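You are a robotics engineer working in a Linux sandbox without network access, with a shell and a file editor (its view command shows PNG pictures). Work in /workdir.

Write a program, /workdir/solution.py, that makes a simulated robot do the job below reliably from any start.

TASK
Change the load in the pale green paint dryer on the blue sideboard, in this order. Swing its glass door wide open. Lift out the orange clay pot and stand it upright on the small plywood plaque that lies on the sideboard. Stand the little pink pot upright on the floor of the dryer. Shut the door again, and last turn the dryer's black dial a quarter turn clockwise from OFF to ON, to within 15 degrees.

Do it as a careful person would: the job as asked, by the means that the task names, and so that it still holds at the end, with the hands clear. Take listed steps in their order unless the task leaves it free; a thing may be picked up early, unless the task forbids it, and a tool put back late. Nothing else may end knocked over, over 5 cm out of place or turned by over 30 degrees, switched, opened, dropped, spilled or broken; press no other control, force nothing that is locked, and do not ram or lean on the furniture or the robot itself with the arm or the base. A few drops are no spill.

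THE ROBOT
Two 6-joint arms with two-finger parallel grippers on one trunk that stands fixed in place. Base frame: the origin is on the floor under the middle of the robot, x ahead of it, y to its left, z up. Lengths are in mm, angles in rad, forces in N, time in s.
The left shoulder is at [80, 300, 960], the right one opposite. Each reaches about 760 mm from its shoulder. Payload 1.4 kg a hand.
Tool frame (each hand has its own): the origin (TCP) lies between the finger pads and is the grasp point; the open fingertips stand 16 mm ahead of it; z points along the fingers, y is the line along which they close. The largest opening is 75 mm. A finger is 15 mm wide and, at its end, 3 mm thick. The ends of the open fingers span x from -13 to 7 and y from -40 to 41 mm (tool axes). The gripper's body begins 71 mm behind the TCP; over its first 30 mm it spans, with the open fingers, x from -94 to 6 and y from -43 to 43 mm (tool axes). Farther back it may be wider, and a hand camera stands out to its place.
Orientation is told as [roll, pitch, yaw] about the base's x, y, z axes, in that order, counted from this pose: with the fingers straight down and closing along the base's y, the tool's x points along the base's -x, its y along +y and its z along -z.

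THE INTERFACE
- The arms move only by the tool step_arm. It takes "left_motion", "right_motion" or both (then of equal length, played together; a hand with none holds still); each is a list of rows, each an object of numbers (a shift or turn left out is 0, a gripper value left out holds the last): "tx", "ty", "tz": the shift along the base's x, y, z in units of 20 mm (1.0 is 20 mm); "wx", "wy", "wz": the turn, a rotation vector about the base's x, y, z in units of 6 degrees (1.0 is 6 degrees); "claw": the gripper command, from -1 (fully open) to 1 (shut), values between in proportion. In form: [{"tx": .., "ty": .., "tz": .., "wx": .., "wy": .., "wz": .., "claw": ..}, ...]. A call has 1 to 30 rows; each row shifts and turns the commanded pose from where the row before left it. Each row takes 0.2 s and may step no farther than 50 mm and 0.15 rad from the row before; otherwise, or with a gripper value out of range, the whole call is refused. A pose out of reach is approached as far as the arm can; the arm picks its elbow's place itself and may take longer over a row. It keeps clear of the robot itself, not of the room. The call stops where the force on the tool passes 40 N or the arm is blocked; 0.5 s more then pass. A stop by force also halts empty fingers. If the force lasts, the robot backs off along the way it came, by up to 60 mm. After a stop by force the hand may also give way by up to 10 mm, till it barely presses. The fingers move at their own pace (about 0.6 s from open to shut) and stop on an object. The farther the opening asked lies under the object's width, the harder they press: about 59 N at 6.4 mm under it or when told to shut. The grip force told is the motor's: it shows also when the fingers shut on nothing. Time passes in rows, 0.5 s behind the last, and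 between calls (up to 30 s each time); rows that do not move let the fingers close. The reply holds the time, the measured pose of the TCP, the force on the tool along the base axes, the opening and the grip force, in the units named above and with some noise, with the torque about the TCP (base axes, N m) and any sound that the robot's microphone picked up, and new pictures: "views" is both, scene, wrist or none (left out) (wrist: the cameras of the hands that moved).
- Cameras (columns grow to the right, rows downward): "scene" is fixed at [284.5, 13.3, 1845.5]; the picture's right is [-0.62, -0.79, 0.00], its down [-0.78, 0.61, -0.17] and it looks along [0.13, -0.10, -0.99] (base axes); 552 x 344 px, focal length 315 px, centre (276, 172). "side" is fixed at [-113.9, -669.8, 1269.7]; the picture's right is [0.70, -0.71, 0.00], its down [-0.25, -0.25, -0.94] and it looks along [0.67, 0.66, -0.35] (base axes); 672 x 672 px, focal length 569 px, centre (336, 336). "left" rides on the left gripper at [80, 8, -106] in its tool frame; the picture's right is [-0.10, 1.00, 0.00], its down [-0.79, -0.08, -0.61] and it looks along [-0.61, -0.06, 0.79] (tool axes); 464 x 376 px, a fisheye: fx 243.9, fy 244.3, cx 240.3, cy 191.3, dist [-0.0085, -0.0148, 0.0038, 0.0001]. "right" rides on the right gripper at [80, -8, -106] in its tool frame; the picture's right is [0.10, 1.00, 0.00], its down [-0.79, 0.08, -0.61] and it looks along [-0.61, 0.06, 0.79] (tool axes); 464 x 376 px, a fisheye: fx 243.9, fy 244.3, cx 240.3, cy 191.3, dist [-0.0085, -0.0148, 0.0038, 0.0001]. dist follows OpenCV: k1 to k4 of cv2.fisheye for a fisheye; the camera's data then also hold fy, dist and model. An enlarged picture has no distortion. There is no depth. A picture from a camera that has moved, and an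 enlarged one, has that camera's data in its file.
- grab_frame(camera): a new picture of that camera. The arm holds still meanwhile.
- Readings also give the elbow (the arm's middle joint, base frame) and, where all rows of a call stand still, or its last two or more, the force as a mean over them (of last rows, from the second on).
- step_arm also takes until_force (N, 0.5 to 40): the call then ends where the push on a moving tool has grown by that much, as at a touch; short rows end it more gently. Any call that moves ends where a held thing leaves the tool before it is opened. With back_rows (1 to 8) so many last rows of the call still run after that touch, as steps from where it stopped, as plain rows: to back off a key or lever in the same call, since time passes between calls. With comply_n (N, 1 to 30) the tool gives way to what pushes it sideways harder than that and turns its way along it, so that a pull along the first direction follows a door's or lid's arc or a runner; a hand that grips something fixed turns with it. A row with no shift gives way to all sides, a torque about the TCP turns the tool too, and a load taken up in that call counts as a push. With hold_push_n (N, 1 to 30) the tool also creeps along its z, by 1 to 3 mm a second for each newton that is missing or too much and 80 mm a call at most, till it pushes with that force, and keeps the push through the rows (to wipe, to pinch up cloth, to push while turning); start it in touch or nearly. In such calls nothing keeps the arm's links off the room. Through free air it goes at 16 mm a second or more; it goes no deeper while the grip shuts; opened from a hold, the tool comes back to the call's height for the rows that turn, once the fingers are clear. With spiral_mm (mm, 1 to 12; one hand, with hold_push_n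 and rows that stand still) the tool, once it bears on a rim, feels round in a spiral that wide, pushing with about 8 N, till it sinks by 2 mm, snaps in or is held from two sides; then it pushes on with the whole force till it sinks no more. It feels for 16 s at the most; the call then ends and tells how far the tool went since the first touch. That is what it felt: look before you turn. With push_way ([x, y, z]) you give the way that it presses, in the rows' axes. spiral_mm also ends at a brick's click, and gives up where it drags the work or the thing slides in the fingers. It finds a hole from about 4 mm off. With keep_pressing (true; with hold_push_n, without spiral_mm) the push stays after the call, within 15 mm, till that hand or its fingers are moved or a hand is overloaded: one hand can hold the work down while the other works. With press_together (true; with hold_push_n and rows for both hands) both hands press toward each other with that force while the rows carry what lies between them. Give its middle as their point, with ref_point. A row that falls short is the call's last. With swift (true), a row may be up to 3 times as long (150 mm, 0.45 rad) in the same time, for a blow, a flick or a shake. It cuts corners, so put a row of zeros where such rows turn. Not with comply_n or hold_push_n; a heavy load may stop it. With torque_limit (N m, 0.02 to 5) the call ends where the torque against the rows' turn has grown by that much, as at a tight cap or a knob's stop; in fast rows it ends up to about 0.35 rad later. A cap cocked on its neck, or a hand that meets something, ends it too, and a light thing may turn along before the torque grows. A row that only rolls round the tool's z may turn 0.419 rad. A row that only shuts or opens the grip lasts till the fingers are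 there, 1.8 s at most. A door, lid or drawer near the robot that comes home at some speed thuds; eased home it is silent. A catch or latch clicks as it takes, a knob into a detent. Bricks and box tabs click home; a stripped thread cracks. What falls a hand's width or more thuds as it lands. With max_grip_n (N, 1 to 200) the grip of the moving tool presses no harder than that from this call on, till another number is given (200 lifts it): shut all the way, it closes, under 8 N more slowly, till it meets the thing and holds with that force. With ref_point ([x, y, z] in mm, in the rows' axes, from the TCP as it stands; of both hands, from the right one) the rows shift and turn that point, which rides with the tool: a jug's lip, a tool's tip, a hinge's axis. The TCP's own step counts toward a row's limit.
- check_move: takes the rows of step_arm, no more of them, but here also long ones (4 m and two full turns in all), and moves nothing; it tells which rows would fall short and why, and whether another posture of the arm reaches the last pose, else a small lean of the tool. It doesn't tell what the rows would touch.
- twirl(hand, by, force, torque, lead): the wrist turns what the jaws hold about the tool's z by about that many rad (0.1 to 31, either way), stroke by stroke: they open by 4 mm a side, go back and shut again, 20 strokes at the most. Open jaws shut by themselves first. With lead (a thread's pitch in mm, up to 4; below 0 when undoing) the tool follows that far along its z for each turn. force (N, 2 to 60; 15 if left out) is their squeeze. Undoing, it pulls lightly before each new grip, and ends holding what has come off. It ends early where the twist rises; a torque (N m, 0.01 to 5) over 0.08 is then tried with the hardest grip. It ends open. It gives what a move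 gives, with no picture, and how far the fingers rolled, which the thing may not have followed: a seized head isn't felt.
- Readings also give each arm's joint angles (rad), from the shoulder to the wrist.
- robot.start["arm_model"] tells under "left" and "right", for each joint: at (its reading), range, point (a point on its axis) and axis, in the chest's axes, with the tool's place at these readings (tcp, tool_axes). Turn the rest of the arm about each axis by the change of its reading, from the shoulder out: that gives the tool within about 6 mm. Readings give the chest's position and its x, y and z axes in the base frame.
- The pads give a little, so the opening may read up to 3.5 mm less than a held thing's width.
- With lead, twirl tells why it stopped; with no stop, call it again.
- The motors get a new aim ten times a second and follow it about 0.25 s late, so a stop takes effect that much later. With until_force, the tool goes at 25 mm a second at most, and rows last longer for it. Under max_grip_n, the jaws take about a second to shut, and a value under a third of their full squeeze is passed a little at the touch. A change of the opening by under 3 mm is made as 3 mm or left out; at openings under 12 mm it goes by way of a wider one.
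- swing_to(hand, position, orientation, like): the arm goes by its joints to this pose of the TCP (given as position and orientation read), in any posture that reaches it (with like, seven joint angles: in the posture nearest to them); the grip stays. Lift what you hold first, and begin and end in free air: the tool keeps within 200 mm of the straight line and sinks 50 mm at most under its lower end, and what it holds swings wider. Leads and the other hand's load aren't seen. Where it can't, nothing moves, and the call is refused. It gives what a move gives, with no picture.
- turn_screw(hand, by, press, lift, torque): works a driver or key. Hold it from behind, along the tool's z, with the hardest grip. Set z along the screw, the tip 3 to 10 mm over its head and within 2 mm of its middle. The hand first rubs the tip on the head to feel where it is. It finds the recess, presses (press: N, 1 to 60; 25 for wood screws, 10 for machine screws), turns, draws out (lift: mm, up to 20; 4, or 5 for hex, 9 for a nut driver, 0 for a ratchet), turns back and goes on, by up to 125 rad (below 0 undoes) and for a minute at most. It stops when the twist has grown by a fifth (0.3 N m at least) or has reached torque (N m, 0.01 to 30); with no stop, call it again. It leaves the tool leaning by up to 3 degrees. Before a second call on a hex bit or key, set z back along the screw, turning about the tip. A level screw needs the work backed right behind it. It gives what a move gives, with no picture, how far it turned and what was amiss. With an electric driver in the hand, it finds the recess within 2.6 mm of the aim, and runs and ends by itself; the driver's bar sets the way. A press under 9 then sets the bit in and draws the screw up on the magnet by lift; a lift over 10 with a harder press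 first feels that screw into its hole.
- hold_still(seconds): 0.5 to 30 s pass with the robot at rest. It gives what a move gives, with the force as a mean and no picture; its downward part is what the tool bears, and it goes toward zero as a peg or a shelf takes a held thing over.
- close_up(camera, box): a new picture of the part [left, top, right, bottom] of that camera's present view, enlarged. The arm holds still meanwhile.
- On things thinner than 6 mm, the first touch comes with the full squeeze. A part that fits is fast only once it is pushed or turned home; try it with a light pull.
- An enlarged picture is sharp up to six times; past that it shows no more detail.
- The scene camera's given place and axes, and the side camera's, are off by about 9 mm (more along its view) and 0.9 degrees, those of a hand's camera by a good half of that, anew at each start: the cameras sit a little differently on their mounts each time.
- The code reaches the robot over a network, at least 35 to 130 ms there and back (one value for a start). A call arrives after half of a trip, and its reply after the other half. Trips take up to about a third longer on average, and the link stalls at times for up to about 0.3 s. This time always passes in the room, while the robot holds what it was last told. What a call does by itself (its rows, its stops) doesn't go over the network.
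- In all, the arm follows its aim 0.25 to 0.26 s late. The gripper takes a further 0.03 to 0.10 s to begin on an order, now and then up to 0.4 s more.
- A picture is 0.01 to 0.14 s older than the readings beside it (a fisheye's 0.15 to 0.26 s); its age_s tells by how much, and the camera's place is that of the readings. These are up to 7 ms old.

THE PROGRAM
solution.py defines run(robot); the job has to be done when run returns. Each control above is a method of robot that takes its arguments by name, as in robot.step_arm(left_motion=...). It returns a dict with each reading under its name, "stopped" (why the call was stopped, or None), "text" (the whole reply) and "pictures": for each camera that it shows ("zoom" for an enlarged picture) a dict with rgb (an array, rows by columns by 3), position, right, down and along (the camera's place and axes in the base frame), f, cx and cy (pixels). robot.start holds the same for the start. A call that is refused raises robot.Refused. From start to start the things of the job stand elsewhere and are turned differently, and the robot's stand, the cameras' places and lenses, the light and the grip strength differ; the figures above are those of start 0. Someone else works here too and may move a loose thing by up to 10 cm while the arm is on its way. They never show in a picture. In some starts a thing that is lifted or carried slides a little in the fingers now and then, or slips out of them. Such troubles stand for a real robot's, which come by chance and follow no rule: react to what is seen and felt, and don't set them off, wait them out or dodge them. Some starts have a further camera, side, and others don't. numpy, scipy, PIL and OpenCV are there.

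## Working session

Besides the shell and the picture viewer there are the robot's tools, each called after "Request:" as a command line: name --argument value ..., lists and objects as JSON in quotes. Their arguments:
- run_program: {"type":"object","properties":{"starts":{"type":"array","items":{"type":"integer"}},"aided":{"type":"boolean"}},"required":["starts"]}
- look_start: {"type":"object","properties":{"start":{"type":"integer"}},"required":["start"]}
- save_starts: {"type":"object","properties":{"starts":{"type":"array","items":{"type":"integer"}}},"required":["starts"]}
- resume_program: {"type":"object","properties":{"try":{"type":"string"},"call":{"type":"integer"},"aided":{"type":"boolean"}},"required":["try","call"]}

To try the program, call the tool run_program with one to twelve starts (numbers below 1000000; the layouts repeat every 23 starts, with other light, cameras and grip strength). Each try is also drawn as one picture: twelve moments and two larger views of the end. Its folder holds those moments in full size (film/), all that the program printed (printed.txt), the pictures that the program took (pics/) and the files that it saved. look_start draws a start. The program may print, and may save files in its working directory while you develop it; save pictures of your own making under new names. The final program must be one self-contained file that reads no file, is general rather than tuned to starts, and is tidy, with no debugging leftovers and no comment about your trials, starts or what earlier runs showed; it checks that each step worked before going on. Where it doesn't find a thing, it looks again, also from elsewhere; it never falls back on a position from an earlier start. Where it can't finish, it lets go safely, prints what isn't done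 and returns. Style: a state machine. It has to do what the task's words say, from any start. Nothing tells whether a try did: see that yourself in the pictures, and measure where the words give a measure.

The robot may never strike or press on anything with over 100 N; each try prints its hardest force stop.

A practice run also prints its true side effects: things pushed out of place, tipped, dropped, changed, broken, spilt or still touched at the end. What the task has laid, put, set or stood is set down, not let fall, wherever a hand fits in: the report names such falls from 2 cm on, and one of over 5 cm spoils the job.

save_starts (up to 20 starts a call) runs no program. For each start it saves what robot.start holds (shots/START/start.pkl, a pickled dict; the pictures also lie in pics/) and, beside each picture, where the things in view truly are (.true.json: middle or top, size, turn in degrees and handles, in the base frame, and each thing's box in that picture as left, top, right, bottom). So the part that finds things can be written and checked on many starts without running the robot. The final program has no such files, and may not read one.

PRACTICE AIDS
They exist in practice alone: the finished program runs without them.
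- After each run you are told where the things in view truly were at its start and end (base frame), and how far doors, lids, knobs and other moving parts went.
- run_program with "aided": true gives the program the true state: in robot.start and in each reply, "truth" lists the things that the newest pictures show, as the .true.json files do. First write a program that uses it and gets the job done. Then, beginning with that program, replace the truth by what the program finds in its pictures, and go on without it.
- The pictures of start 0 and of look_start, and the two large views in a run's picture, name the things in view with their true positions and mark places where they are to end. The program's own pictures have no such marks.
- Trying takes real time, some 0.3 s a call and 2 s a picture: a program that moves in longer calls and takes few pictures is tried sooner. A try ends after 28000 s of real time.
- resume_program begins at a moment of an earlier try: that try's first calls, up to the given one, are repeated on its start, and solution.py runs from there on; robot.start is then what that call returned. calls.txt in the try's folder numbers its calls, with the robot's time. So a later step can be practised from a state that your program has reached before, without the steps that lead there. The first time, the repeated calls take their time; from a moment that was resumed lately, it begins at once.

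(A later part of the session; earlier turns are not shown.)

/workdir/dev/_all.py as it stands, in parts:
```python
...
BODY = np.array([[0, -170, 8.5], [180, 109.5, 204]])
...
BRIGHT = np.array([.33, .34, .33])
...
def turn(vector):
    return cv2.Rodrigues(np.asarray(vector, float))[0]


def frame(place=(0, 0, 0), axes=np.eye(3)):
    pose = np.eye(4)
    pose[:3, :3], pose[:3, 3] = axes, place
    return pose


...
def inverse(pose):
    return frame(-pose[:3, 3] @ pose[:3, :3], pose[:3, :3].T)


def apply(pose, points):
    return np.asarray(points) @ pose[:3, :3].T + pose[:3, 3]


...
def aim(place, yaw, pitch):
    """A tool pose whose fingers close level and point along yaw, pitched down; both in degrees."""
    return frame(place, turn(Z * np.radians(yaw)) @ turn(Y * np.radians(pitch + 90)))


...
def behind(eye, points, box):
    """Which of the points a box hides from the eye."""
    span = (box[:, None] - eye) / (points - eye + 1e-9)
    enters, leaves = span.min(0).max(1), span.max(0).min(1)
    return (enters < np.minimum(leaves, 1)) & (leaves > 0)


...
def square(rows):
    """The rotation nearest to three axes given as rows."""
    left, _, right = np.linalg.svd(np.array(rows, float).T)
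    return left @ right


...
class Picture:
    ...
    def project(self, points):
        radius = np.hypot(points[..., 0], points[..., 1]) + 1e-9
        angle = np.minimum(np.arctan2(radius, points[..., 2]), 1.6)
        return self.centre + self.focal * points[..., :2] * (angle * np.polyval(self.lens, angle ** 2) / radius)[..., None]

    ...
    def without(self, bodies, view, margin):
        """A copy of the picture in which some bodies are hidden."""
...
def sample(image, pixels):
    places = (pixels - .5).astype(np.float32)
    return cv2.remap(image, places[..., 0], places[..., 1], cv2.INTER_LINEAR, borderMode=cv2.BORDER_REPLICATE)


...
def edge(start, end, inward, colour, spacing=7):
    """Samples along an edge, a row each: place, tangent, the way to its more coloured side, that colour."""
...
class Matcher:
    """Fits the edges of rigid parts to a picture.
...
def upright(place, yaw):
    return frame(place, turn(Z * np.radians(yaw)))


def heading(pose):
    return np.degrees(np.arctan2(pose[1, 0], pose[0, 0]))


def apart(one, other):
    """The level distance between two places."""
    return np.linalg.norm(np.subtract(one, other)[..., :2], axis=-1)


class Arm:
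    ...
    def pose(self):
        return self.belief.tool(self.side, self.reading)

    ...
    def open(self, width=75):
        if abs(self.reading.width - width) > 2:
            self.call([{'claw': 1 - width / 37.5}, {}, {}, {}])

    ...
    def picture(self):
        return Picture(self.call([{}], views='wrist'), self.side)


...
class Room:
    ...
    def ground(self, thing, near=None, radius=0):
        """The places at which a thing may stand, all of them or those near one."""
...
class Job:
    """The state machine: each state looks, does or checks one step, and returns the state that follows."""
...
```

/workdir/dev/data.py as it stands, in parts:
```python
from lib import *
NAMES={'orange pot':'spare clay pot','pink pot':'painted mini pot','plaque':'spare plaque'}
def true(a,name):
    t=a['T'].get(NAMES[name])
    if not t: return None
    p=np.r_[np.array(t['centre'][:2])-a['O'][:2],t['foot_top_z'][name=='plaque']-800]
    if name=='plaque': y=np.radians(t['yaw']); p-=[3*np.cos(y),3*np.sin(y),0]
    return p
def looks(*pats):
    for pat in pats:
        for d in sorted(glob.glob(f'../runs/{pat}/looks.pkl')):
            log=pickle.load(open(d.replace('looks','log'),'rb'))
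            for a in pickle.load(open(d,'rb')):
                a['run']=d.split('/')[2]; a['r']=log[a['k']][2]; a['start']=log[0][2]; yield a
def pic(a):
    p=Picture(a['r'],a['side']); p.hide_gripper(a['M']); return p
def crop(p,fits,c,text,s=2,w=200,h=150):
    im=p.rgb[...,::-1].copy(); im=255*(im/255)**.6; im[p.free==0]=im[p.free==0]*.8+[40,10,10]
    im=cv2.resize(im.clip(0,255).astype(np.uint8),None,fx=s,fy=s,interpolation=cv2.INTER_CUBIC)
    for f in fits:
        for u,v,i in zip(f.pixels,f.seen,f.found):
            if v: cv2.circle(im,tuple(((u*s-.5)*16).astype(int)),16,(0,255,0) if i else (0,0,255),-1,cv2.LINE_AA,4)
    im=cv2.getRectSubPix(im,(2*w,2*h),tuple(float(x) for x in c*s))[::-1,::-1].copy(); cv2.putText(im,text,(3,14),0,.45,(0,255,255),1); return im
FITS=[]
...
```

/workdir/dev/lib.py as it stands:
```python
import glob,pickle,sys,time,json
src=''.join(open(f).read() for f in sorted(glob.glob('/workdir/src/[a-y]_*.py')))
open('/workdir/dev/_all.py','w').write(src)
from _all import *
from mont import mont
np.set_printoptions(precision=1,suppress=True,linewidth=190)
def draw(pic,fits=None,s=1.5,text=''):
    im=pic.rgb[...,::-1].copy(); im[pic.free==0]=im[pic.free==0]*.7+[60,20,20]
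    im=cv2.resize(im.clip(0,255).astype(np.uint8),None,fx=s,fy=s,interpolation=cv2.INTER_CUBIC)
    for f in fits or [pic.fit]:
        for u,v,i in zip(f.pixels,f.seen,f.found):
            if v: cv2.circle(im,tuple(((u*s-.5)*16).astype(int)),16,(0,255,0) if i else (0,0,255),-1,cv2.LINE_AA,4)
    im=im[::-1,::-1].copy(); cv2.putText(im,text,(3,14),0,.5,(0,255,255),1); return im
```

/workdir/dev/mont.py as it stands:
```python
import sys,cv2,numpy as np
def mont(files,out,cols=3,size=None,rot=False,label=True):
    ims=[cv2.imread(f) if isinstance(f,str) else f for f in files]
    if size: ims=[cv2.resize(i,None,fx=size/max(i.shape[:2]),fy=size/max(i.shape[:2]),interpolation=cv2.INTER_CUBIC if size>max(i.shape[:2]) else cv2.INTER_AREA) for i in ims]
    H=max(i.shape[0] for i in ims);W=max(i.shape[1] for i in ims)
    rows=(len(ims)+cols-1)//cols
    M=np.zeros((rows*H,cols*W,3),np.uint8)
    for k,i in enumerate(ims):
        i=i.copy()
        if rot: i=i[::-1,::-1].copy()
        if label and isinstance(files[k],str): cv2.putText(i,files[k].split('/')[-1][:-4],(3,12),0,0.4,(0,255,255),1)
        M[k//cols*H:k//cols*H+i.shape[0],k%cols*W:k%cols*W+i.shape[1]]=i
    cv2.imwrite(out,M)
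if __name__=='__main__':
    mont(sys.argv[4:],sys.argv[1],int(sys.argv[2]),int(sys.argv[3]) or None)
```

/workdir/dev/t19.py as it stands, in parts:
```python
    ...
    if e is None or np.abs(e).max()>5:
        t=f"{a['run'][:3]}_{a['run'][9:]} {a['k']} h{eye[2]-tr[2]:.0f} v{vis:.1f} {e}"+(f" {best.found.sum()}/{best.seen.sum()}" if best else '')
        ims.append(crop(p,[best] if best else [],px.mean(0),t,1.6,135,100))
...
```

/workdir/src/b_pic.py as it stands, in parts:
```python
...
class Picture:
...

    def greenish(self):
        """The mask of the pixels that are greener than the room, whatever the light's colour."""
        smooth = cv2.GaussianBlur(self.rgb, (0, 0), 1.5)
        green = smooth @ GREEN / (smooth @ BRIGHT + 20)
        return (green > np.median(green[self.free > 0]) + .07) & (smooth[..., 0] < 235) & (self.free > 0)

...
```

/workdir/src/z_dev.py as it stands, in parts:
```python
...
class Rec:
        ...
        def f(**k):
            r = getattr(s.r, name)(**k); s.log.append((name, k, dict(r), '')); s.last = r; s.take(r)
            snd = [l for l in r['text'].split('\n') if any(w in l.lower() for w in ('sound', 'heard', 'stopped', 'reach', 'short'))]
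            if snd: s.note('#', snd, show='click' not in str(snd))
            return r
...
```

View /workdir/dev/clay.png

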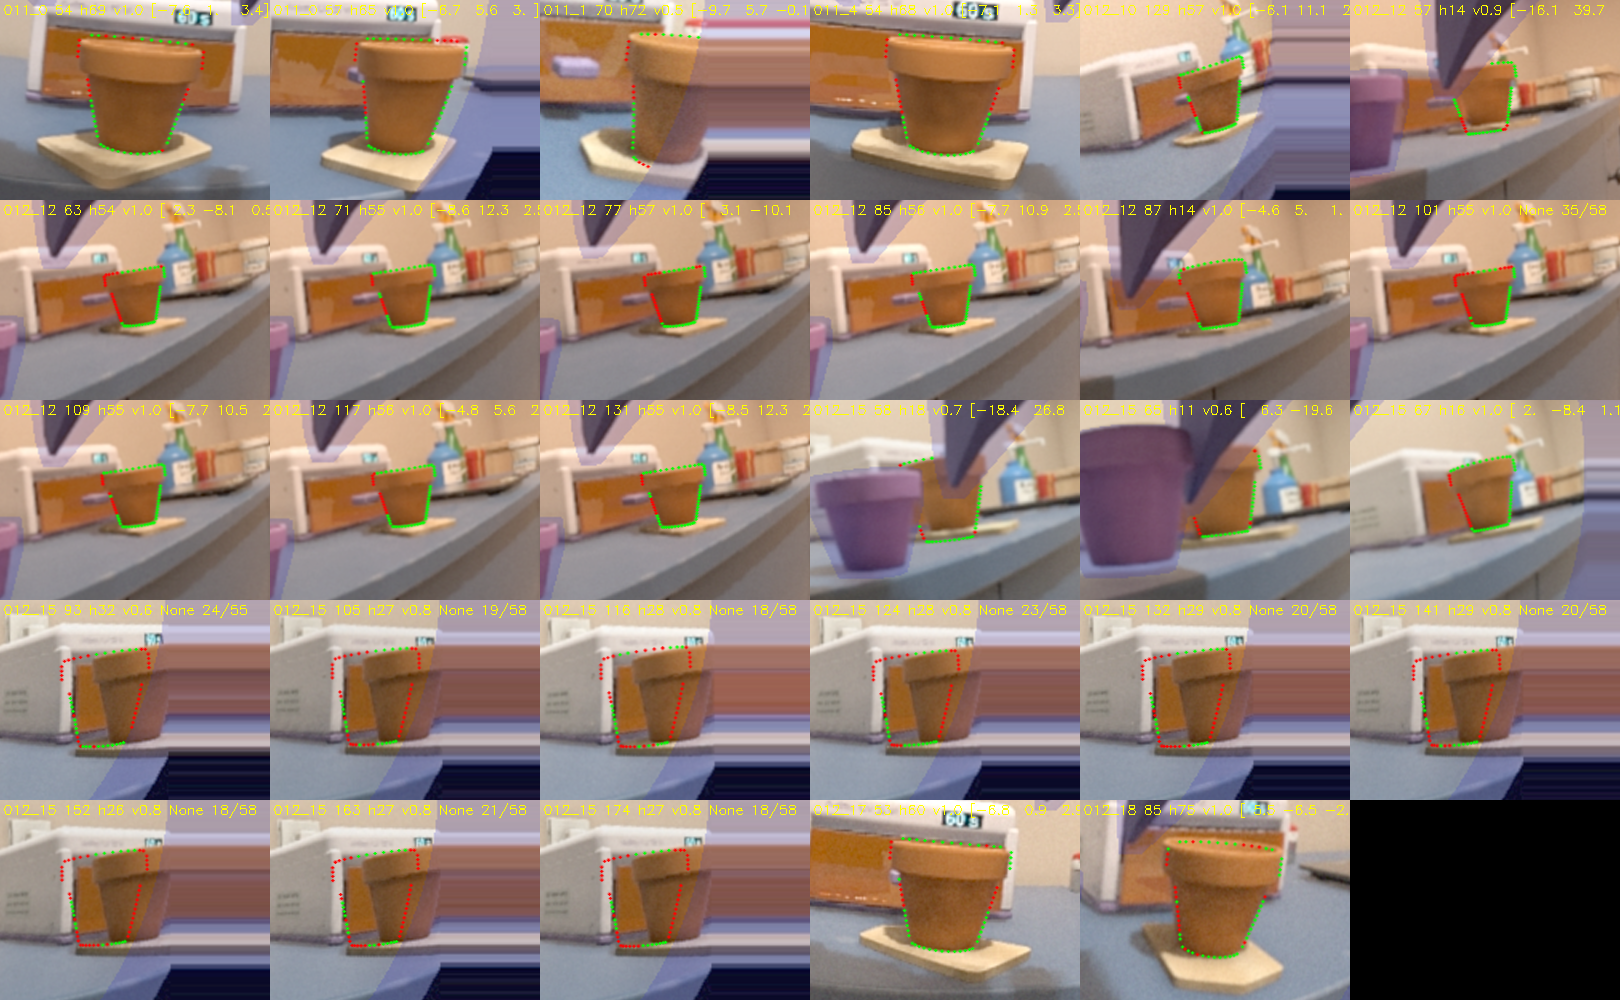

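View /workdir/dev/plaque.png

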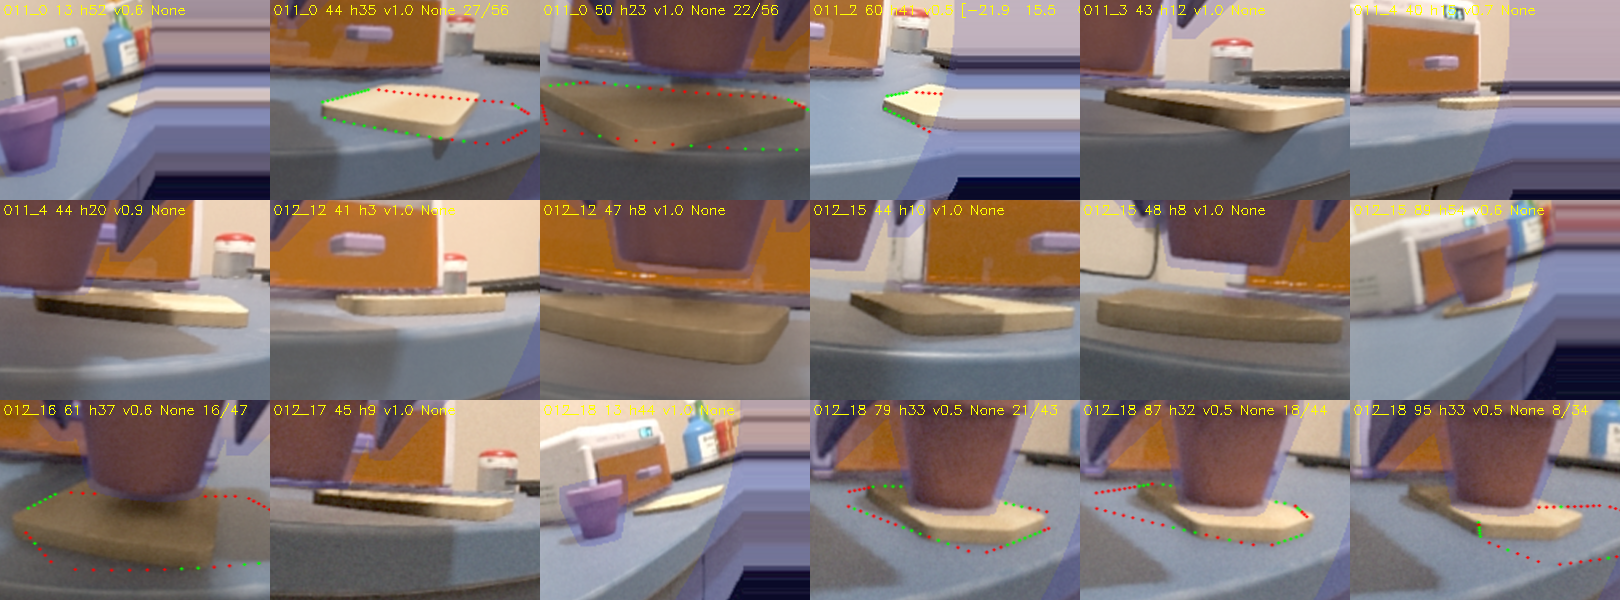

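```bash
cd /workdir; cp -r src dev/src_v2; cat > src/d_things.py <<'EOF'
# ---------------------------------------------------------------- the loose things

def convincing(fit, share):
    return fit.seen.mean() > .35 and fit.found.sum() > share * fit.seen.sum()


class Thing:
    """A loose thing on level ground, and what is known of its place."""
    place = cover = None
    yaw, known = 0, False

    def lay(self, place, cover=4 * np.eye(3)):
        self.place, self.cover, self.known = place, cover, True

    def tinted(self, picture, view, places):
        """Those of the places that show the thing's colour."""
        columns, rows = picture.project(apply(view, places)).T
        mask = ndimage.binary_dilation(picture.tinted(*self.tint) & (picture.free > 0), iterations=2)
        return ndimage.map_coordinates(mask, [rows, columns], order=0)

    def scan(self, picture, view, poses):
        """The poses at which the thing's colour best fills its shape and stays out of its surroundings."""
        if not poses:
            return []
        poses, (inside, outside) = np.array(poses), self.probes()
        pixels = picture.project((view @ poses @ np.c_[np.vstack([inside, outside]), np.ones(len(inside) + len(outside))].T)[:, :3].transpose(0, 2, 1))
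        hits, seen = sample(picture.tinted(*self.tint) * np.float32(picture.free), pixels), sample(picture.free, pixels)
        k, best = len(inside), []
        score = hits[:, :k].sum(1) / (.8 * seen[:, :k].sum(1) + .2 * k) - hits[:, k:].sum(1) / (seen[:, k:].sum(1) + 1)
        while score.max() > .3 and len(best) < 3:
            best.append(poses[score.argmax()])
            score[apart(poses[:, :3, 3], best[-1][:3, 3]) < 50] = 0
        return best

    def fit(self, picture, view, pose, spread):
        """Fit the thing's edges, from a pose that is off by about so much; the fit's state is the new pose."""
        def posed(state):
            return pose @ frame(state[:3], turn(state[3:]))
        matcher = Matcher(picture, lambda state: [view @ posed(state)], lambda state: [self.edges(inverse(view @ posed(state))[:3, 3])],
                          [.1] * 3 + [1e-3] * 3, self.inset)
        fit = matcher.fit(np.zeros(6), np.diag(np.square(spread)), 1.)
        return fit._replace(state=posed(fit.state))

    def find(self, picture, view, places):
        """Look for the thing where it was and on the places, and take in what shows; tells whether it does."""
        fits = [self.fit(picture, view, pose, self.spread) for pose in self.guesses(picture, view, places)]
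        scored = [(fit.found.sum(), fit) for fit in fits if convincing(fit, .65) and fit.found.mean() > .45]
        if self.known:
            fit = self.fit(picture, view, upright(self.place, self.yaw), np.multiply(self.spread, .45))
            scored += [(fit.found.sum() + 6, fit)] * convincing(fit, .6)
        if scored:
            fit = max(scored, key=lambda option: option[0])[1]
            self.merge(fit.state, inverse(view)[:3, 3], fit.found.mean())
        return bool(scored)

    def merge(self, pose, eye, share):
        """Weigh a sighting, whose range is the less sure the farther and the less of it shows, against the known place."""
        place, self.yaw = pose[:3, 3], heading(pose)
        ray = (place - eye) * [1, 1, 0]
        cover = (np.outer(ray, ray) * (place - eye) @ np.eye(3) * 0 + np.outer(ray, ray) * np.sum((place - eye) ** 2) / 110 ** 4 / share ** 2 + 2 * np.eye(3)) / share ** 2
        if self.known:
            prior, miss = self.cover + 6 * np.eye(3), place - self.place
            weight = np.linalg.inv(prior + cover)
            if miss @ weight @ miss < 12:
                place, cover = self.place + prior @ weight @ miss, prior - prior @ weight @ prior
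        self.lay(place, cover)


class Pot(Thing):
    """A flower pot: a cone under a straight rim band. Its frame stands in the middle of its foot."""
    spread, inset = (8, 8, 1.5, .01, .01, .01), .65

    def __init__(self, name, sizes, tint, colour):
        self.name, self.tint, self.colour = name, tint, np.array(colour)
        self.foot, self.neck, self.radius, self.band, self.height = sizes
        self.opening = min(75, 2 * self.radius + 14)

    def hull(self):
        ring = np.array([[np.cos(a), np.sin(a), 0] for a in np.arange(0, 2 * np.pi, np.pi / 8)])
        return np.vstack([ring * self.foot, ring * (self.foot + self.neck) / 2 + Z * self.band / 2,
                          ring * self.radius + Z * self.band, ring * self.radius + Z * self.height])

    def grip(self, pitch, rise, roll, short):
        """The pot's pose in the frame of a tool that takes it at this pitch, so much higher, rolled and short of its middle."""
        dip = 16 * np.sin(np.radians(pitch)) + 7 * np.cos(np.radians(pitch))
        return inverse(aim([-short, 0, dip + self.height / 4 + rise], 0, pitch) @ upright([0, 0, 0], roll))

    def probes(self):
        """Points that show inside and outside the pot when it is seen along x."""
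        levels = [(self.foot, .1), ((self.foot + self.neck) / 2, .4), (self.radius, .87)]
        inside = [[0, k * (radius - 3), z * self.height] for radius, z in levels for k in (-1, -.5, 0, .5, 1)]
        outside = [[0, k * (radius + 6), z * self.height] for radius, z in levels for k in (-1, 1)]
        return (np.array(inside + [[3 - self.foot, 0, 2], [0, 0, self.height - 3]]),
                np.array(outside + [[-self.foot - 4, 0, -4], [self.radius, 0, self.height + 12]]))

    def edges(self, eye):
        """The samples of the silhouette, for an eye in the pot's frame."""
        bearing, distance = np.arctan2(eye[1], eye[0]), max(np.hypot(*eye[:2]), 2 * self.radius)

        def out(angle):
            return np.array([np.cos(bearing + angle), np.sin(bearing + angle), 0])
        rows = []
        for sign in (-1, 1):
            way = out(sign * np.arccos(min(.95, (self.foot + (self.neck - self.foot) * eye[2] / self.band) / distance)))
            top = max(4, .9 * self.band - self.radius * .45 * max(0, eye[2] - self.band) / distance)
            rows.append(edge(way * self.foot, way * np.interp(top, [0, self.band], [self.foot, self.neck]) + Z * top, -way, self.colour, 3))
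            way = out(sign * np.arccos(self.radius / distance))
            rows.append(edge(way * self.radius + Z * self.band, way * self.radius + Z * self.height, -way, self.colour, 3))
        for angle in np.linspace(-1.05, 1.05, 13):
            for radius, z, far, inward in ((self.foot, 0, eye[2] < 0, Z), (self.radius, self.height, eye[2] > self.height, -Z)):
                way = out(angle + np.pi * far)
                rows.append(np.r_[way * radius + Z * z, np.cross(Z, way), inward, self.colour])
        return np.vstack(rows)

    def guesses(self, picture, view, places):
        places, eye = places[self.tinted(picture, view, places + Z * self.height / 2)], inverse(view)[:3, 3]
        return self.scan(picture, view, [frame(place, turn(Z * np.arctan2(*(place - eye)[1::-1]))) for place in places])

    def in_hand(self, picture, mount, held):
        """The pot's pose in the tool's frame, found near the one it had; None where it doesn't show there."""
        fit = self.fit(picture, inverse(mount), held, (4, 1.5, 5, .03, .08, .01))
        return fit.state if convincing(fit, .7) else None


class Plaque(Thing):
    """The plywood plaque: a board with one pointed end. Its frame lies in the middle of its top."""
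    name, tint, colour, radius, height = 'plaque', (46, 20, .14, .62), np.array([.7, .3, -.8]), 48, 6
    spread, inset = (8, 8, 1.5, .003, .003, .2), .3
    CORNERS = np.array([[-43, -30, 0], [37, -30, 0], [49, 0, 0], [37, 30, 0], [-43, 30, 0]], float)

    def probes(self):
        rim = np.vstack([np.linspace(a, b, 3, endpoint=False) for a, b in zip(self.CORNERS, np.roll(self.CORNERS, -1, 0))])
        return np.vstack([rim * .85, rim[::3] * .4]), rim * 1.35 - Z * 4

    def edges(self, eye):
        rows = []
        for start, end in zip(self.CORNERS, np.roll(self.CORNERS, -1, 0)):
            inward = np.cross(Z, end - start) / np.linalg.norm(end - start)
            drop = Z * self.height * ((eye - start) @ inward < 0)
            rows.append(edge(start - drop, end - drop, inward, self.colour, 5))
        return np.vstack(rows)

    def guesses(self, picture, view, places):
        rays = inverse(view)[:3, 3] - places
        places = places[self.tinted(picture, view, places) & (rays[:, 2] > .2 * np.linalg.norm(rays, axis=1))]
        poses = [upright(place, yaw) for place in places[::len(places) // 800 + 1] for yaw in range(0, 360, 15)]
        return [pose @ upright([0, 0, 0], flip) for pose in self.scan(picture, view, poses) for flip in (0, 180)]


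def clay_pot():
    return Pot('orange pot', (18.6, 29, 33, 42, 56.4), (24, 13, .58, 1), [.9, -1.1, -.1])


def pink_pot():
    return Pot('pink pot', (13.6, 21.2, 23.9, 30, 40.4), (345, 24, .22, .72), [1, -1.4, .4])


EOF
python - <<'EOF'
import re
p='/workdir/src/d_things.py'; s=open(p).read()
s=s.replace("(np.outer(ray, ray) * (place - eye) @ np.eye(3) * 0 + np.outer(ray, ray)","(np.outer(ray, ray)")
s=s.replace("[(fit.found.sum() + 6, fit)] * convincing(fit, .6)","[(fit.found.sum() + 6, fit)] if convincing(fit, .6) else []")
open(p,'w').write(s)
EOF
cat > dev/t20.py <<'EOF'
# finder: known near truth / unknown / moved
from data import *
which=sys.argv[1]; mode=sys.argv[2]; pats=sys.argv[3:]; ims=[]; rows=[]; rng=np.random.default_rng(1)
for a in looks(*pats):
    class R: start=a['start']
    j=Job(R); j.belief.state=a['state']; th={'pink':j.pink,'clay':j.clay,'plaque':j.plaque}[which]
    tr=true(a,th.name)
    if tr is None: continue
    eye=a['C'][:3,3]; d=np.linalg.norm(tr-eye)
    if d>420 or (a['held'] is not None and apart(a['tool'][:3,3],tr)<20 and which!='plaque'): continue
    if which!='plaque' and tr[2]>15 and (a['state'][7]<90 or not -90<np.interp(0,[eye[0],tr[0]],[eye[1],tr[1]])-th.radius or eye[1]>110): continue
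    if behind(eye,tr[None]+Z*10,BODY)[0] and tr[2]<15: continue
    p=pic(a); V=inverse(a['C']); bodies=[b for b in a['bodies'] if which=='plaque' or abs(np.ptp(b[:,2])-th.height)>7]
    p=p.without(bodies,V,3); px=p.project(apply(V,tr+th.probes()[0]))
    vis=sample(p.free,px[None]).mean()
    if vis<.5: continue
    j.plaque.place=true(a,'plaque'); FITS.clear(); old=tr
    if mode!='new':
        w=rng.uniform(0,7); old=tr+(rng.normal(size=3)*[2,2,.5] if mode=='known' else rng.uniform(15,60)*np.array([np.cos(w),np.sin(w),0]))
        th.lay(old,9*np.eye(3)); th.yaw=a['T']['spare plaque']['yaw']+rng.normal()*2 if which=='plaque' else 0
    raw=[]; m=th.merge; th.merge=lambda pose,eye,share:(raw.append((pose[:3,3],share)),m(pose,eye,share))
    ok=th.find(p,V,j.room.ground(th,old,130))
    e=th.place-tr if ok else None; best=max(FITS,key=lambda f:f.found.sum()) if FITS else None
    ray=(tr-eye)*[1,1,0]; ray/=np.linalg.norm(ray)
    rows.append(np.r_[d,eye[2]-tr[2],vis,[np.nan]*6 if e is None else [*e,(raw[0][0]-tr)@ray,(raw[0][0]-tr)@np.cross(Z,ray),raw[0][1]]])
    if e is None or np.abs(e).max()>6:
        t=f"{a['run'][:3]}_{a['run'][9:]} {a['k']} h{eye[2]-tr[2]:.0f} {e}"+(f" {best.found.sum()}/{best.seen.sum()}" if best else '')
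        ims.append(crop(p,[best] if best else [],px.mean(0),t,1.6,135,100))
D=np.array(rows); ok=~np.isnan(D[:,3]); E=np.abs(D[ok,3:6]).max(1); print(which,mode,len(D),'missed',(~ok).sum(),'>5:',(E>5).sum(),'>10:',(E>10).sum(),'mean',D[ok,3:6].mean(0),'std',D[ok,3:6].std(0))
if mode=='known':
  for lo,hi in ((0,150),(150,200),(200,260),(260,420)):
    for s0,s1 in ((0,.5),(.5,.75),(.75,1.1)):
        k=ok&(D[:,0]>lo)&(D[:,0]<=hi)&(D[:,8]>s0)&(D[:,8]<=s1)
        if k.any(): print('   d',lo,hi,'share',s0,k.sum(),'range mean/rms',np.r_[D[k,6].mean(),np.sqrt((D[k,6]**2).mean())],'lat rms %.1f'%np.sqrt((D[k,7]**2).mean()))
if ims: mont(ims[::max(1,-(-len(ims)//24))],f'{which}_{mode}.png',6)
EOF
cd dev; python -c "import lib"; for w in pink clay plaque; do (python t20.py $w known '01[12]_*' > o1.txt 2>&1 &  python t20.py $w moved '01[12]_*' > o2.txt 2>&1; wait; cat o1.txt o2.txt); done
```

```text
pink known 298 missed 12 >5: 2 >10: 1 mean [-0.1 -0.1  0.2] std [2.9 1.3 0.5]
   d 0 150 share 0.5 1 range mean/rms [0.3 0.3] lat rms 0.1
   d 0 150 share 0.75 4 range mean/rms [1.2 1.3] lat rms 0.3
   d 150 200 share 0 2 range mean/rms [-6.3  7.5] lat rms 0.7
   d 150 200 share 0.5 13 range mean/rms [0.6 6.3] lat rms 1.1
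   d 150 200 share 0.75 31 range mean/rms [0.9 1.4] lat rms 0.5
   d 200 260 share 0 4 range mean/rms [-5.3 25.5] lat rms 3.1
   d 200 260 share 0.5 6 range mean/rms [3.4 3.9] lat rms 0.8
   d 200 260 share 0.75 95 range mean/rms [0.8 1.3] lat rms 0.6
   d 260 420 share 0 4 range mean/rms [0.2 1.9] lat rms 0.4
   d 260 420 share 0.5 12 range mean/rms [0.7 1.8] lat rms 0.7
   d 260 420 share 0.75 114 range mean/rms [0.4 1.7] lat rms 0.5
pink moved 298 missed 17 >5: 72 >10: 40 mean [ 1.9 -0.8  0.3] std [8.9 7.6 0.9]
clay known 181 missed 3 >5: 0 >10: 0 mean [-0.2 -0.2  0.2] std [1.4 1.2 0.6]
   d 150 200 share 0.5 5 range mean/rms [0.8 1. ] lat rms 0.8
   d 150 200 share 0.75 31 range mean/rms [0.6 0.9] lat rms 0.4
   d 200 260 share 0 3 range mean/rms [-0.4  0.7] lat rms 0.9
   d 200 260 share 0.5 10 range mean/rms [-0.3  2.3] lat rms 0.7
   d 200 260 share 0.75 61 range mean/rms [-0.6  1.2] lat rms 0.5
   d 260 420 share 0 16 range mean/rms [0.2 0.7] lat rms 0.4
   d 260 420 share 0.5 11 range mean/rms [1.  1.8] lat rms 2.4
   d 260 420 share 0.75 41 range mean/rms [-1.8  4.1] lat rms 1.1
clay moved 181 missed 25 >5: 34 >10: 22 mean [-1.6  1.6  0.4] std [5.5 8.1 0.9]
plaque known 91 missed 3 >5: 1 >10: 0 mean [ 0.2 -0.7  0.4] std [1.4 1.  0.7]
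   d 0 150 share 0.5 5 range mean/rms [2.5 3.5] lat rms 1.7
   d 0 150 share 0.75 15 range mean/rms [1.3 2.3] lat rms 1.2
   d 150 200 share 0.5 8 range mean/rms [1.5 2. ] lat rms 1.3
   d 150 200 share 0.75 24 range mean/rms [0.7 1.4] lat rms 1.2
   d 200 260 share 0 2 range mean/rms [4.1 4.3] lat rms 1.9
   d 200 260 share 0.5 7 range mean/rms [1.6 2.3] lat rms 2.5
   d 200 260 share 0.75 2 range mean/rms [3.5 3.7] lat rms 1.5
   d 260 420 share 0 3 range mean/rms [2.4 2.4] lat rms 4.4
   d 260 420 share 0.5 5 range mean/rms [3.7 4.1] lat rms 0.8
   d 260 420 share 0.75 17 range mean/rms [0.5 1.2] lat rms 0.8
plaque moved 91 missed 30 >5: 10 >10: 7 mean [ 2.1 -2.   0.5] std [9.4 4.6 0.8]
```

View /workdir/dev/pink_moved.png

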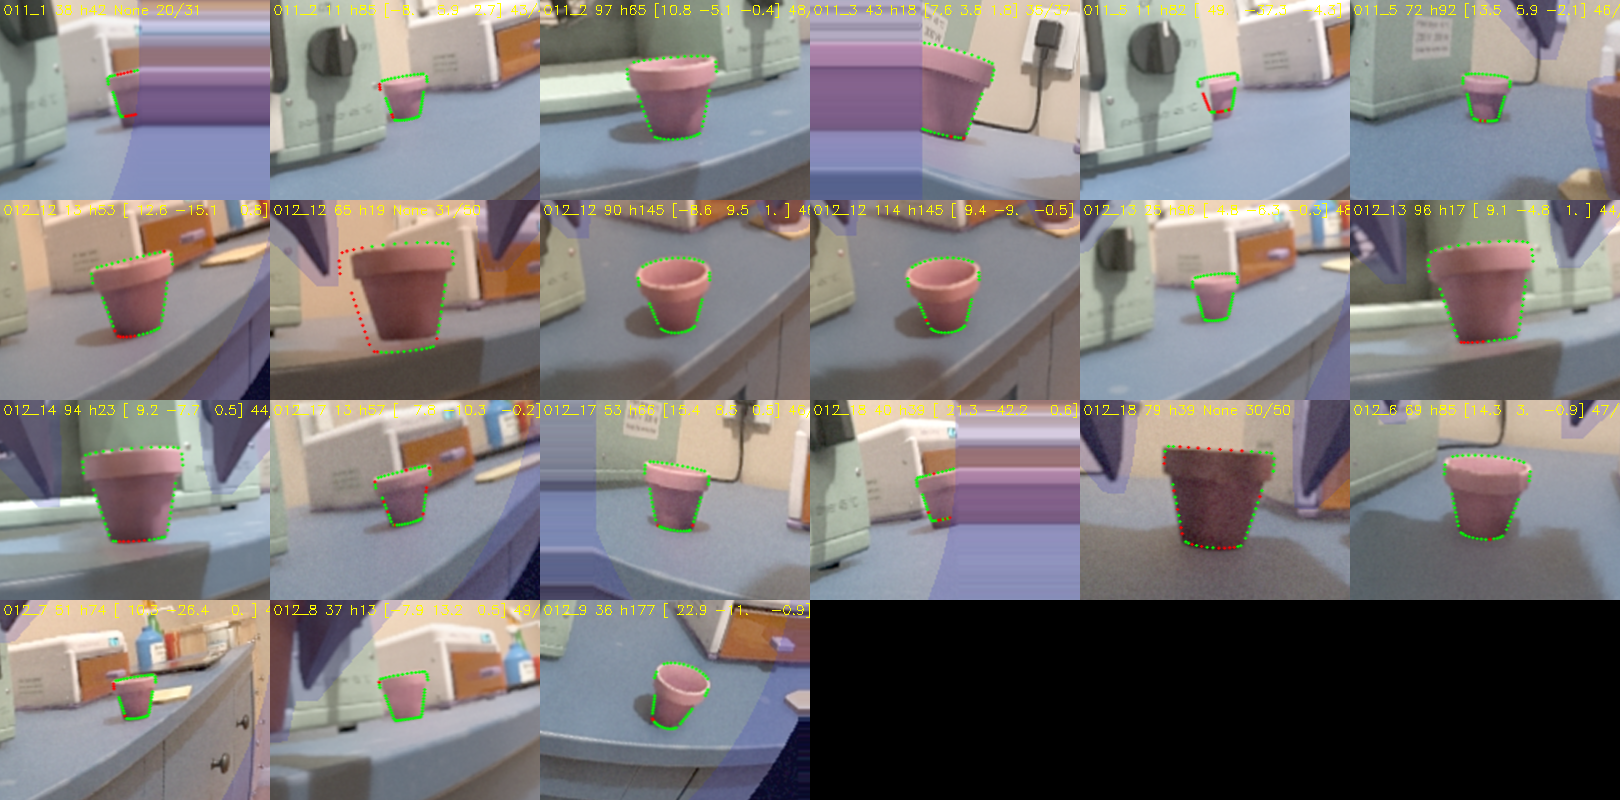

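View /workdir/dev/pink_known.png

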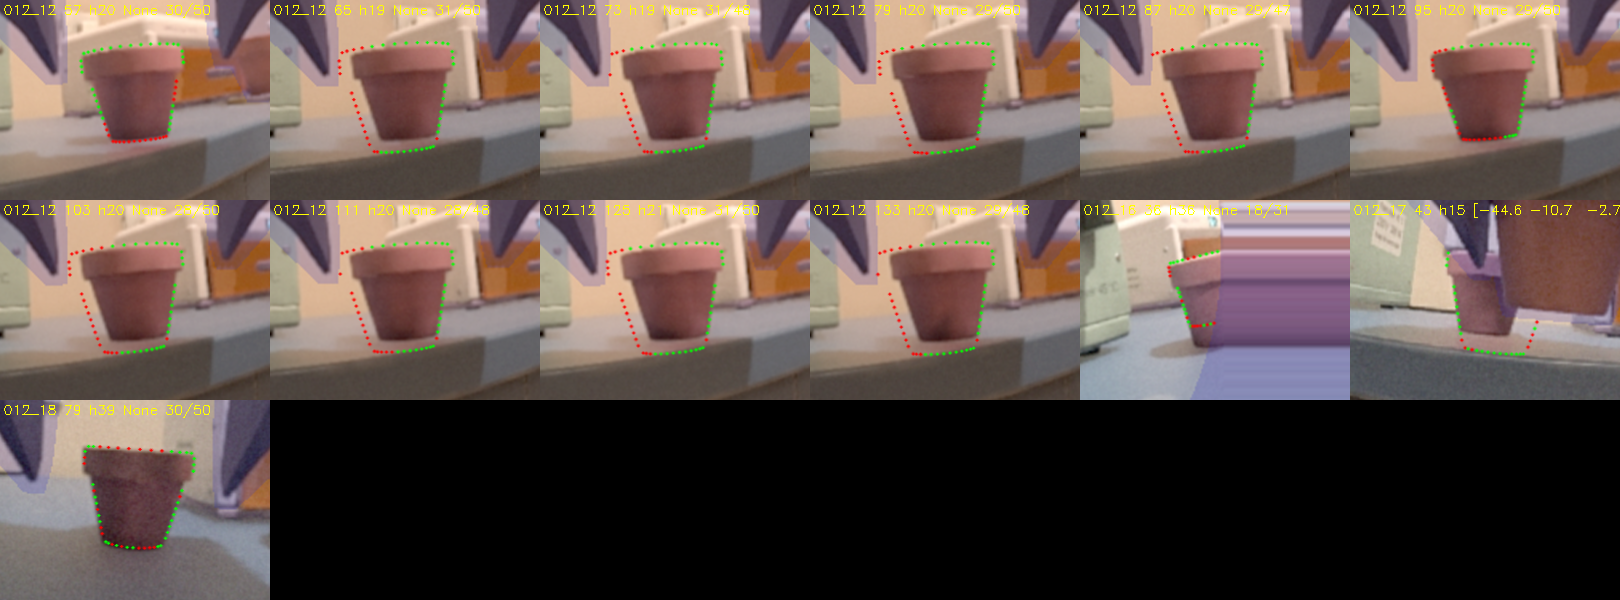

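View /workdir/dev/plaque_moved.png

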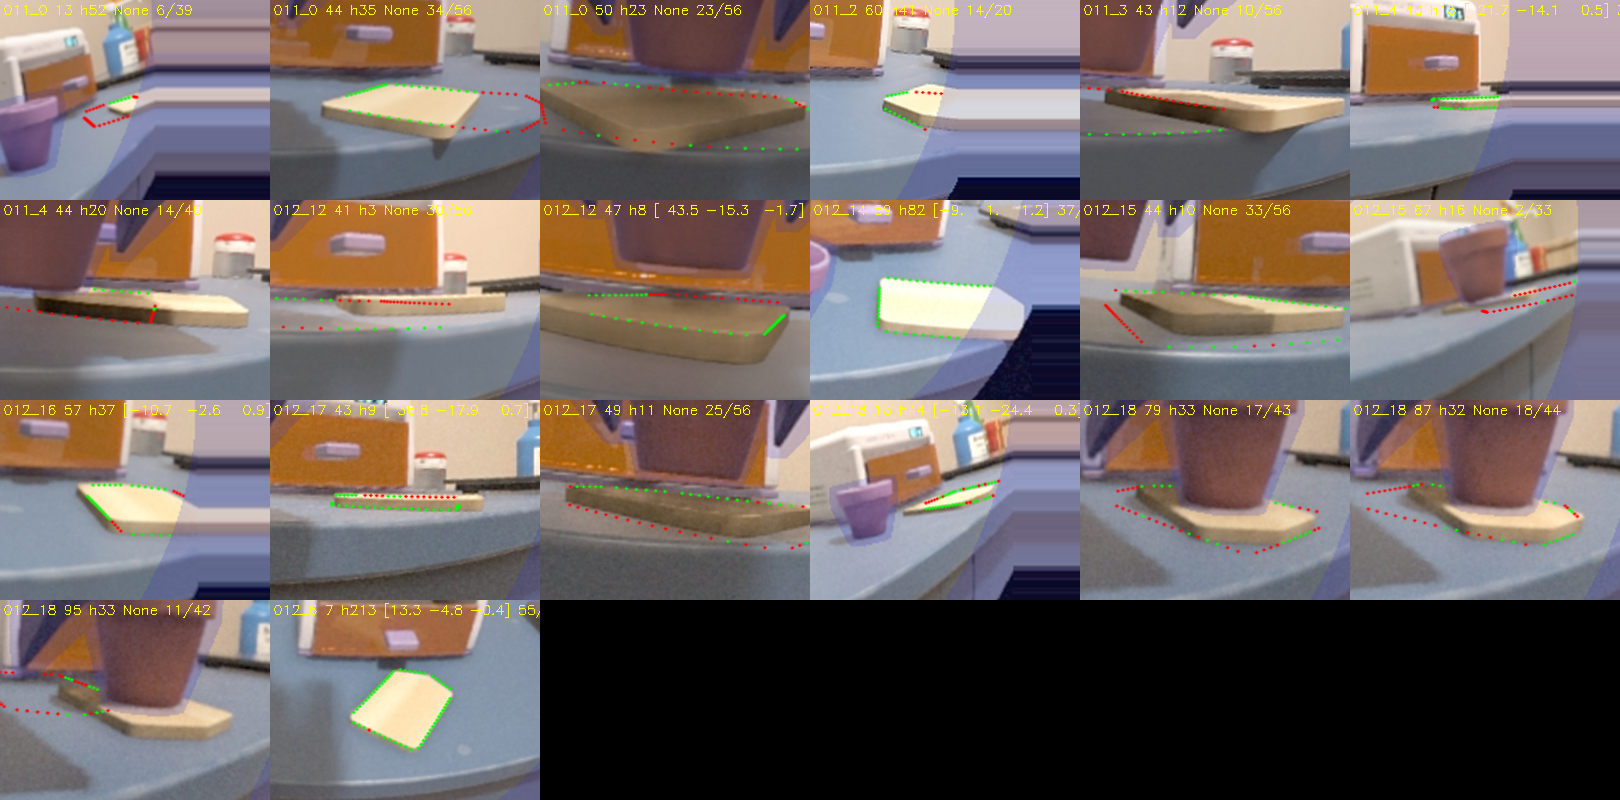

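```bash
cd /workdir; python - <<'EOF'
p='/workdir/src/d_things.py'; s=open(p).read()
s=s.replace('''        def posed(state):
            return pose @ frame(state[:3], turn(state[3:]))
        matcher = Matcher(picture, lambda state: [view @ posed(state)], lambda state: [self.edges(inverse(view @ posed(state))[:3, 3])],
                          [.1] * 3 + [1e-3] * 3, self.inset)
''','''        def posed(state):
            return pose @ frame(state[:3], turn(state[3:]))

        def edges(state):
            return self.edges(inverse(view @ posed(state))[:3, 3])
        rows = edges(np.zeros(6))
        picture = picture.likened(picture.project(apply(view @ pose, rows[:, :3] + 7 * rows[:, 6:9])), self.tint)
        matcher = Matcher(picture, lambda state: [view @ posed(state)], lambda state: [edges(state)], [.1] * 3 + [1e-3] * 3, self.inset)
''')
s=s.replace("self.colour","BRIGHT").replace("self.name, self.tint, BRIGHT = name, tint, np.array(colour)","self.name, self.tint = name, tint")
s=s.replace("sizes, tint, colour)","sizes, tint)").replace(", [.9, -1.1, -.1])",")").replace(", [1, -1.4, .4])",")")
s=s.replace("name, tint, colour, radius, height = 'plaque', (46, 20, .14, .62), np.array([.7, .3, -.8]), 48, 6","name, tint, radius, height = 'plaque', (46, 20, .14, .62), 48, 6")
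s=s.replace("(np.outer(ray, ray) * np.sum((place - eye) ** 2) / 110 ** 4 / share ** 2 + 2 * np.eye(3)) / share ** 2","(np.outer(ray, ray) / (140 * share ** 2) ** 2 + np.eye(3)) / share ** 2")
s=s.replace("spread, inset = (8, 8, 1.5, .01, .01, .01), .65","spread, inset = (8, 8, 1.5, .01, .01, .01), 0").replace(".2), .3",".2), 0")
open(p,'w').write(s)
p='/workdir/src/b_pic.py'; s=open(p).read()
s=s.replace('''    def greenish(self):''','''    def likened(self, pixels, tint):
        """A copy that is the brighter the nearer a pixel is to a shade of the colour that these tinted ones have."""
        weights = sample(self.tinted(*tint) * np.float32(self.free), pixels[None])[0] + 1e-3
        colour = weights @ sample(self.rgb, pixels[None])[0] + 1
        picture = copy.copy(self)
        unlike = np.linalg.norm(np.cross(self.rgb, colour / np.linalg.norm(colour)), axis=2, keepdims=True)
        picture.rgb = np.float32(-1.6 * unlike).repeat(3, 2)
        return picture

    def greenish(self):''')
open(p,'w').write(s)
EOF
cd dev; python -c "import lib"; for w in pink clay plaque; do (python t20.py $w known '01[12]_*' > o1.txt 2>&1 &  python t20.py $w moved '01[12]_*' > o2.txt 2>&1; wait; cat o1.txt o2.txt); done
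```

```text
Traceback (most recent call last):
  File "/workdir/dev/t20.py", line 2, in <module>
    from data import *
  File "/workdir/dev/data.py", line 1, in <module>
    from lib import *
  File "/workdir/dev/lib.py", line 6, in <module>
    np.set_printoptions(precision=1,suppress=True,linewidth=190)
    ^^
NameError: name 'np' is not defined
pink moved 298 missed 10 >5: 178 >10: 58 mean [ 6.1 -1.7 -0.9] std [8.6 7.8 1.4]
clay known 181 missed 0 >5: 15 >10: 2 mean [ 1.8 -0.6 -0.3] std [2.  2.3 0.9]
   d 150 200 share 0.5 10 range mean/rms [3.3 3.4] lat rms 0.6
   d 150 200 share 0.75 27 range mean/rms [3.6 3.7] lat rms 0.5
   d 200 260 share 0 1 range mean/rms [-1.4  1.4] lat rms 0.8
   d 200 260 share 0.5 11 range mean/rms [2.2 2.7] lat rms 1.2
   d 200 260 share 0.75 62 range mean/rms [4.3 5.5] lat rms 0.5
   d 260 420 share 0 5 range mean/rms [3.6 3.7] lat rms 1.5
   d 260 420 share 0.5 29 range mean/rms [4.1 6.1] lat rms 1.8
   d 260 420 share 0.75 36 range mean/rms [6.2 7.5] lat rms 1.1
clay moved 181 missed 12 >5: 87 >10: 30 mean [ 4.9 -3.5 -0.5] std [4.2 7.7 1.4]
plaque known 91 missed 2 >5: 1 >10: 0 mean [-0.1 -0.3  0.4] std [1.6 1.2 0.7]
   d 0 150 share 0.5 7 range mean/rms [-0.1  1.7] lat rms 1.1
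   d 0 150 share 0.75 14 range mean/rms [0.9 2.4] lat rms 2.0
   d 150 200 share 0.5 8 range mean/rms [-0.2  1.7] lat rms 0.9
   d 150 200 share 0.75 24 range mean/rms [-0.2  2.2] lat rms 1.4
   d 200 260 share 0 3 range mean/rms [1.6 2.4] lat rms 1.2
   d 200 260 share 0.5 9 range mean/rms [0.6 2.8] lat rms 0.9
   d 260 420 share 0 2 range mean/rms [1.3 2.1] lat rms 1.3
   d 260 420 share 0.5 5 range mean/rms [2.3 2.8] lat rms 1.1
   d 260 420 share 0.75 17 range mean/rms [-0.9  1.6] lat rms 1.3
plaque moved 91 missed 33 >5: 8 >10: 7 mean [-0.1 -0.7  0.8] std [8.2 4.9 1. ]
```

```bash
cd /workdir; python - <<'EOF'
p='/workdir/dev/lib.py'; s=open(p).read()
s=s.replace("open('/workdir/dev/_all.py','w').write(src)","if open('/workdir/dev/_all.py').read()!=src: open('/workdir/dev/_all.py','w').write(src)")
open(p,'w').write(s)
p='/workdir/src/d_things.py'; s=open(p).read()
s=s.replace("spread, inset = (8, 8, 1.5, .01, .01, .01), 0","spread, inset = (8, 8, 1.5, .01, .01, .01), .8")
open(p,'w').write(s)
EOF
cd dev; python -c "import lib"; for w in pink clay; do (python t20.py $w known '01[12]_*' > o1.txt 2>&1 &  python t20.py $w new '01[12]_*' > o2.txt 2>&1; wait; cat o1.txt o2.txt); done
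```

```text
pink known 298 missed 1 >5: 10 >10: 0 mean [-0.3  0.1 -0.1] std [1.6 1.6 0.8]
   d 0 150 share 0.5 1 range mean/rms [0.3 0.3] lat rms 0.0
   d 0 150 share 0.75 4 range mean/rms [1.2 1.6] lat rms 0.3
   d 150 200 share 0.5 3 range mean/rms [1.7 2. ] lat rms 1.2
   d 150 200 share 0.75 54 range mean/rms [0.5 1.2] lat rms 0.5
   d 200 260 share 0 1 range mean/rms [0.3 0.3] lat rms 0.1
   d 200 260 share 0.5 24 range mean/rms [-0.2  2. ] lat rms 0.6
   d 200 260 share 0.75 80 range mean/rms [0.1 2.5] lat rms 0.6
   d 260 420 share 0 4 range mean/rms [-0.1  1.7] lat rms 0.3
   d 260 420 share 0.5 13 range mean/rms [-1.6  2.4] lat rms 0.8
   d 260 420 share 0.75 113 range mean/rms [-2.   4.4] lat rms 0.5
pink new 298 missed 5 >5: 73 >10: 25 mean [-0.4  0.6 -0.1] std [6.  7.  1.2]
clay known 181 missed 0 >5: 1 >10: 0 mean [ 0.2  0.  -0.1] std [1.5 1.2 0.7]
   d 150 200 share 0.5 6 range mean/rms [0.4 0.7] lat rms 0.7
   d 150 200 share 0.75 31 range mean/rms [0.8 1.5] lat rms 0.4
   d 200 260 share 0 1 range mean/rms [-1.5  1.5] lat rms 0.0
   d 200 260 share 0.5 11 range mean/rms [-0.5  1.5] lat rms 1.2
   d 200 260 share 0.75 62 range mean/rms [0.2 2.1] lat rms 0.5
   d 260 420 share 0 2 range mean/rms [0.2 0.5] lat rms 2.0
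   d 260 420 share 0.5 24 range mean/rms [-0.2  1.1] lat rms 2.2
   d 260 420 share 0.75 44 range mean/rms [0.1 2.5] lat rms 1.2
clay new 181 missed 10 >5: 18 >10: 3 mean [ 0.5 -0.8 -0.1] std [4. 7. 1.]
```

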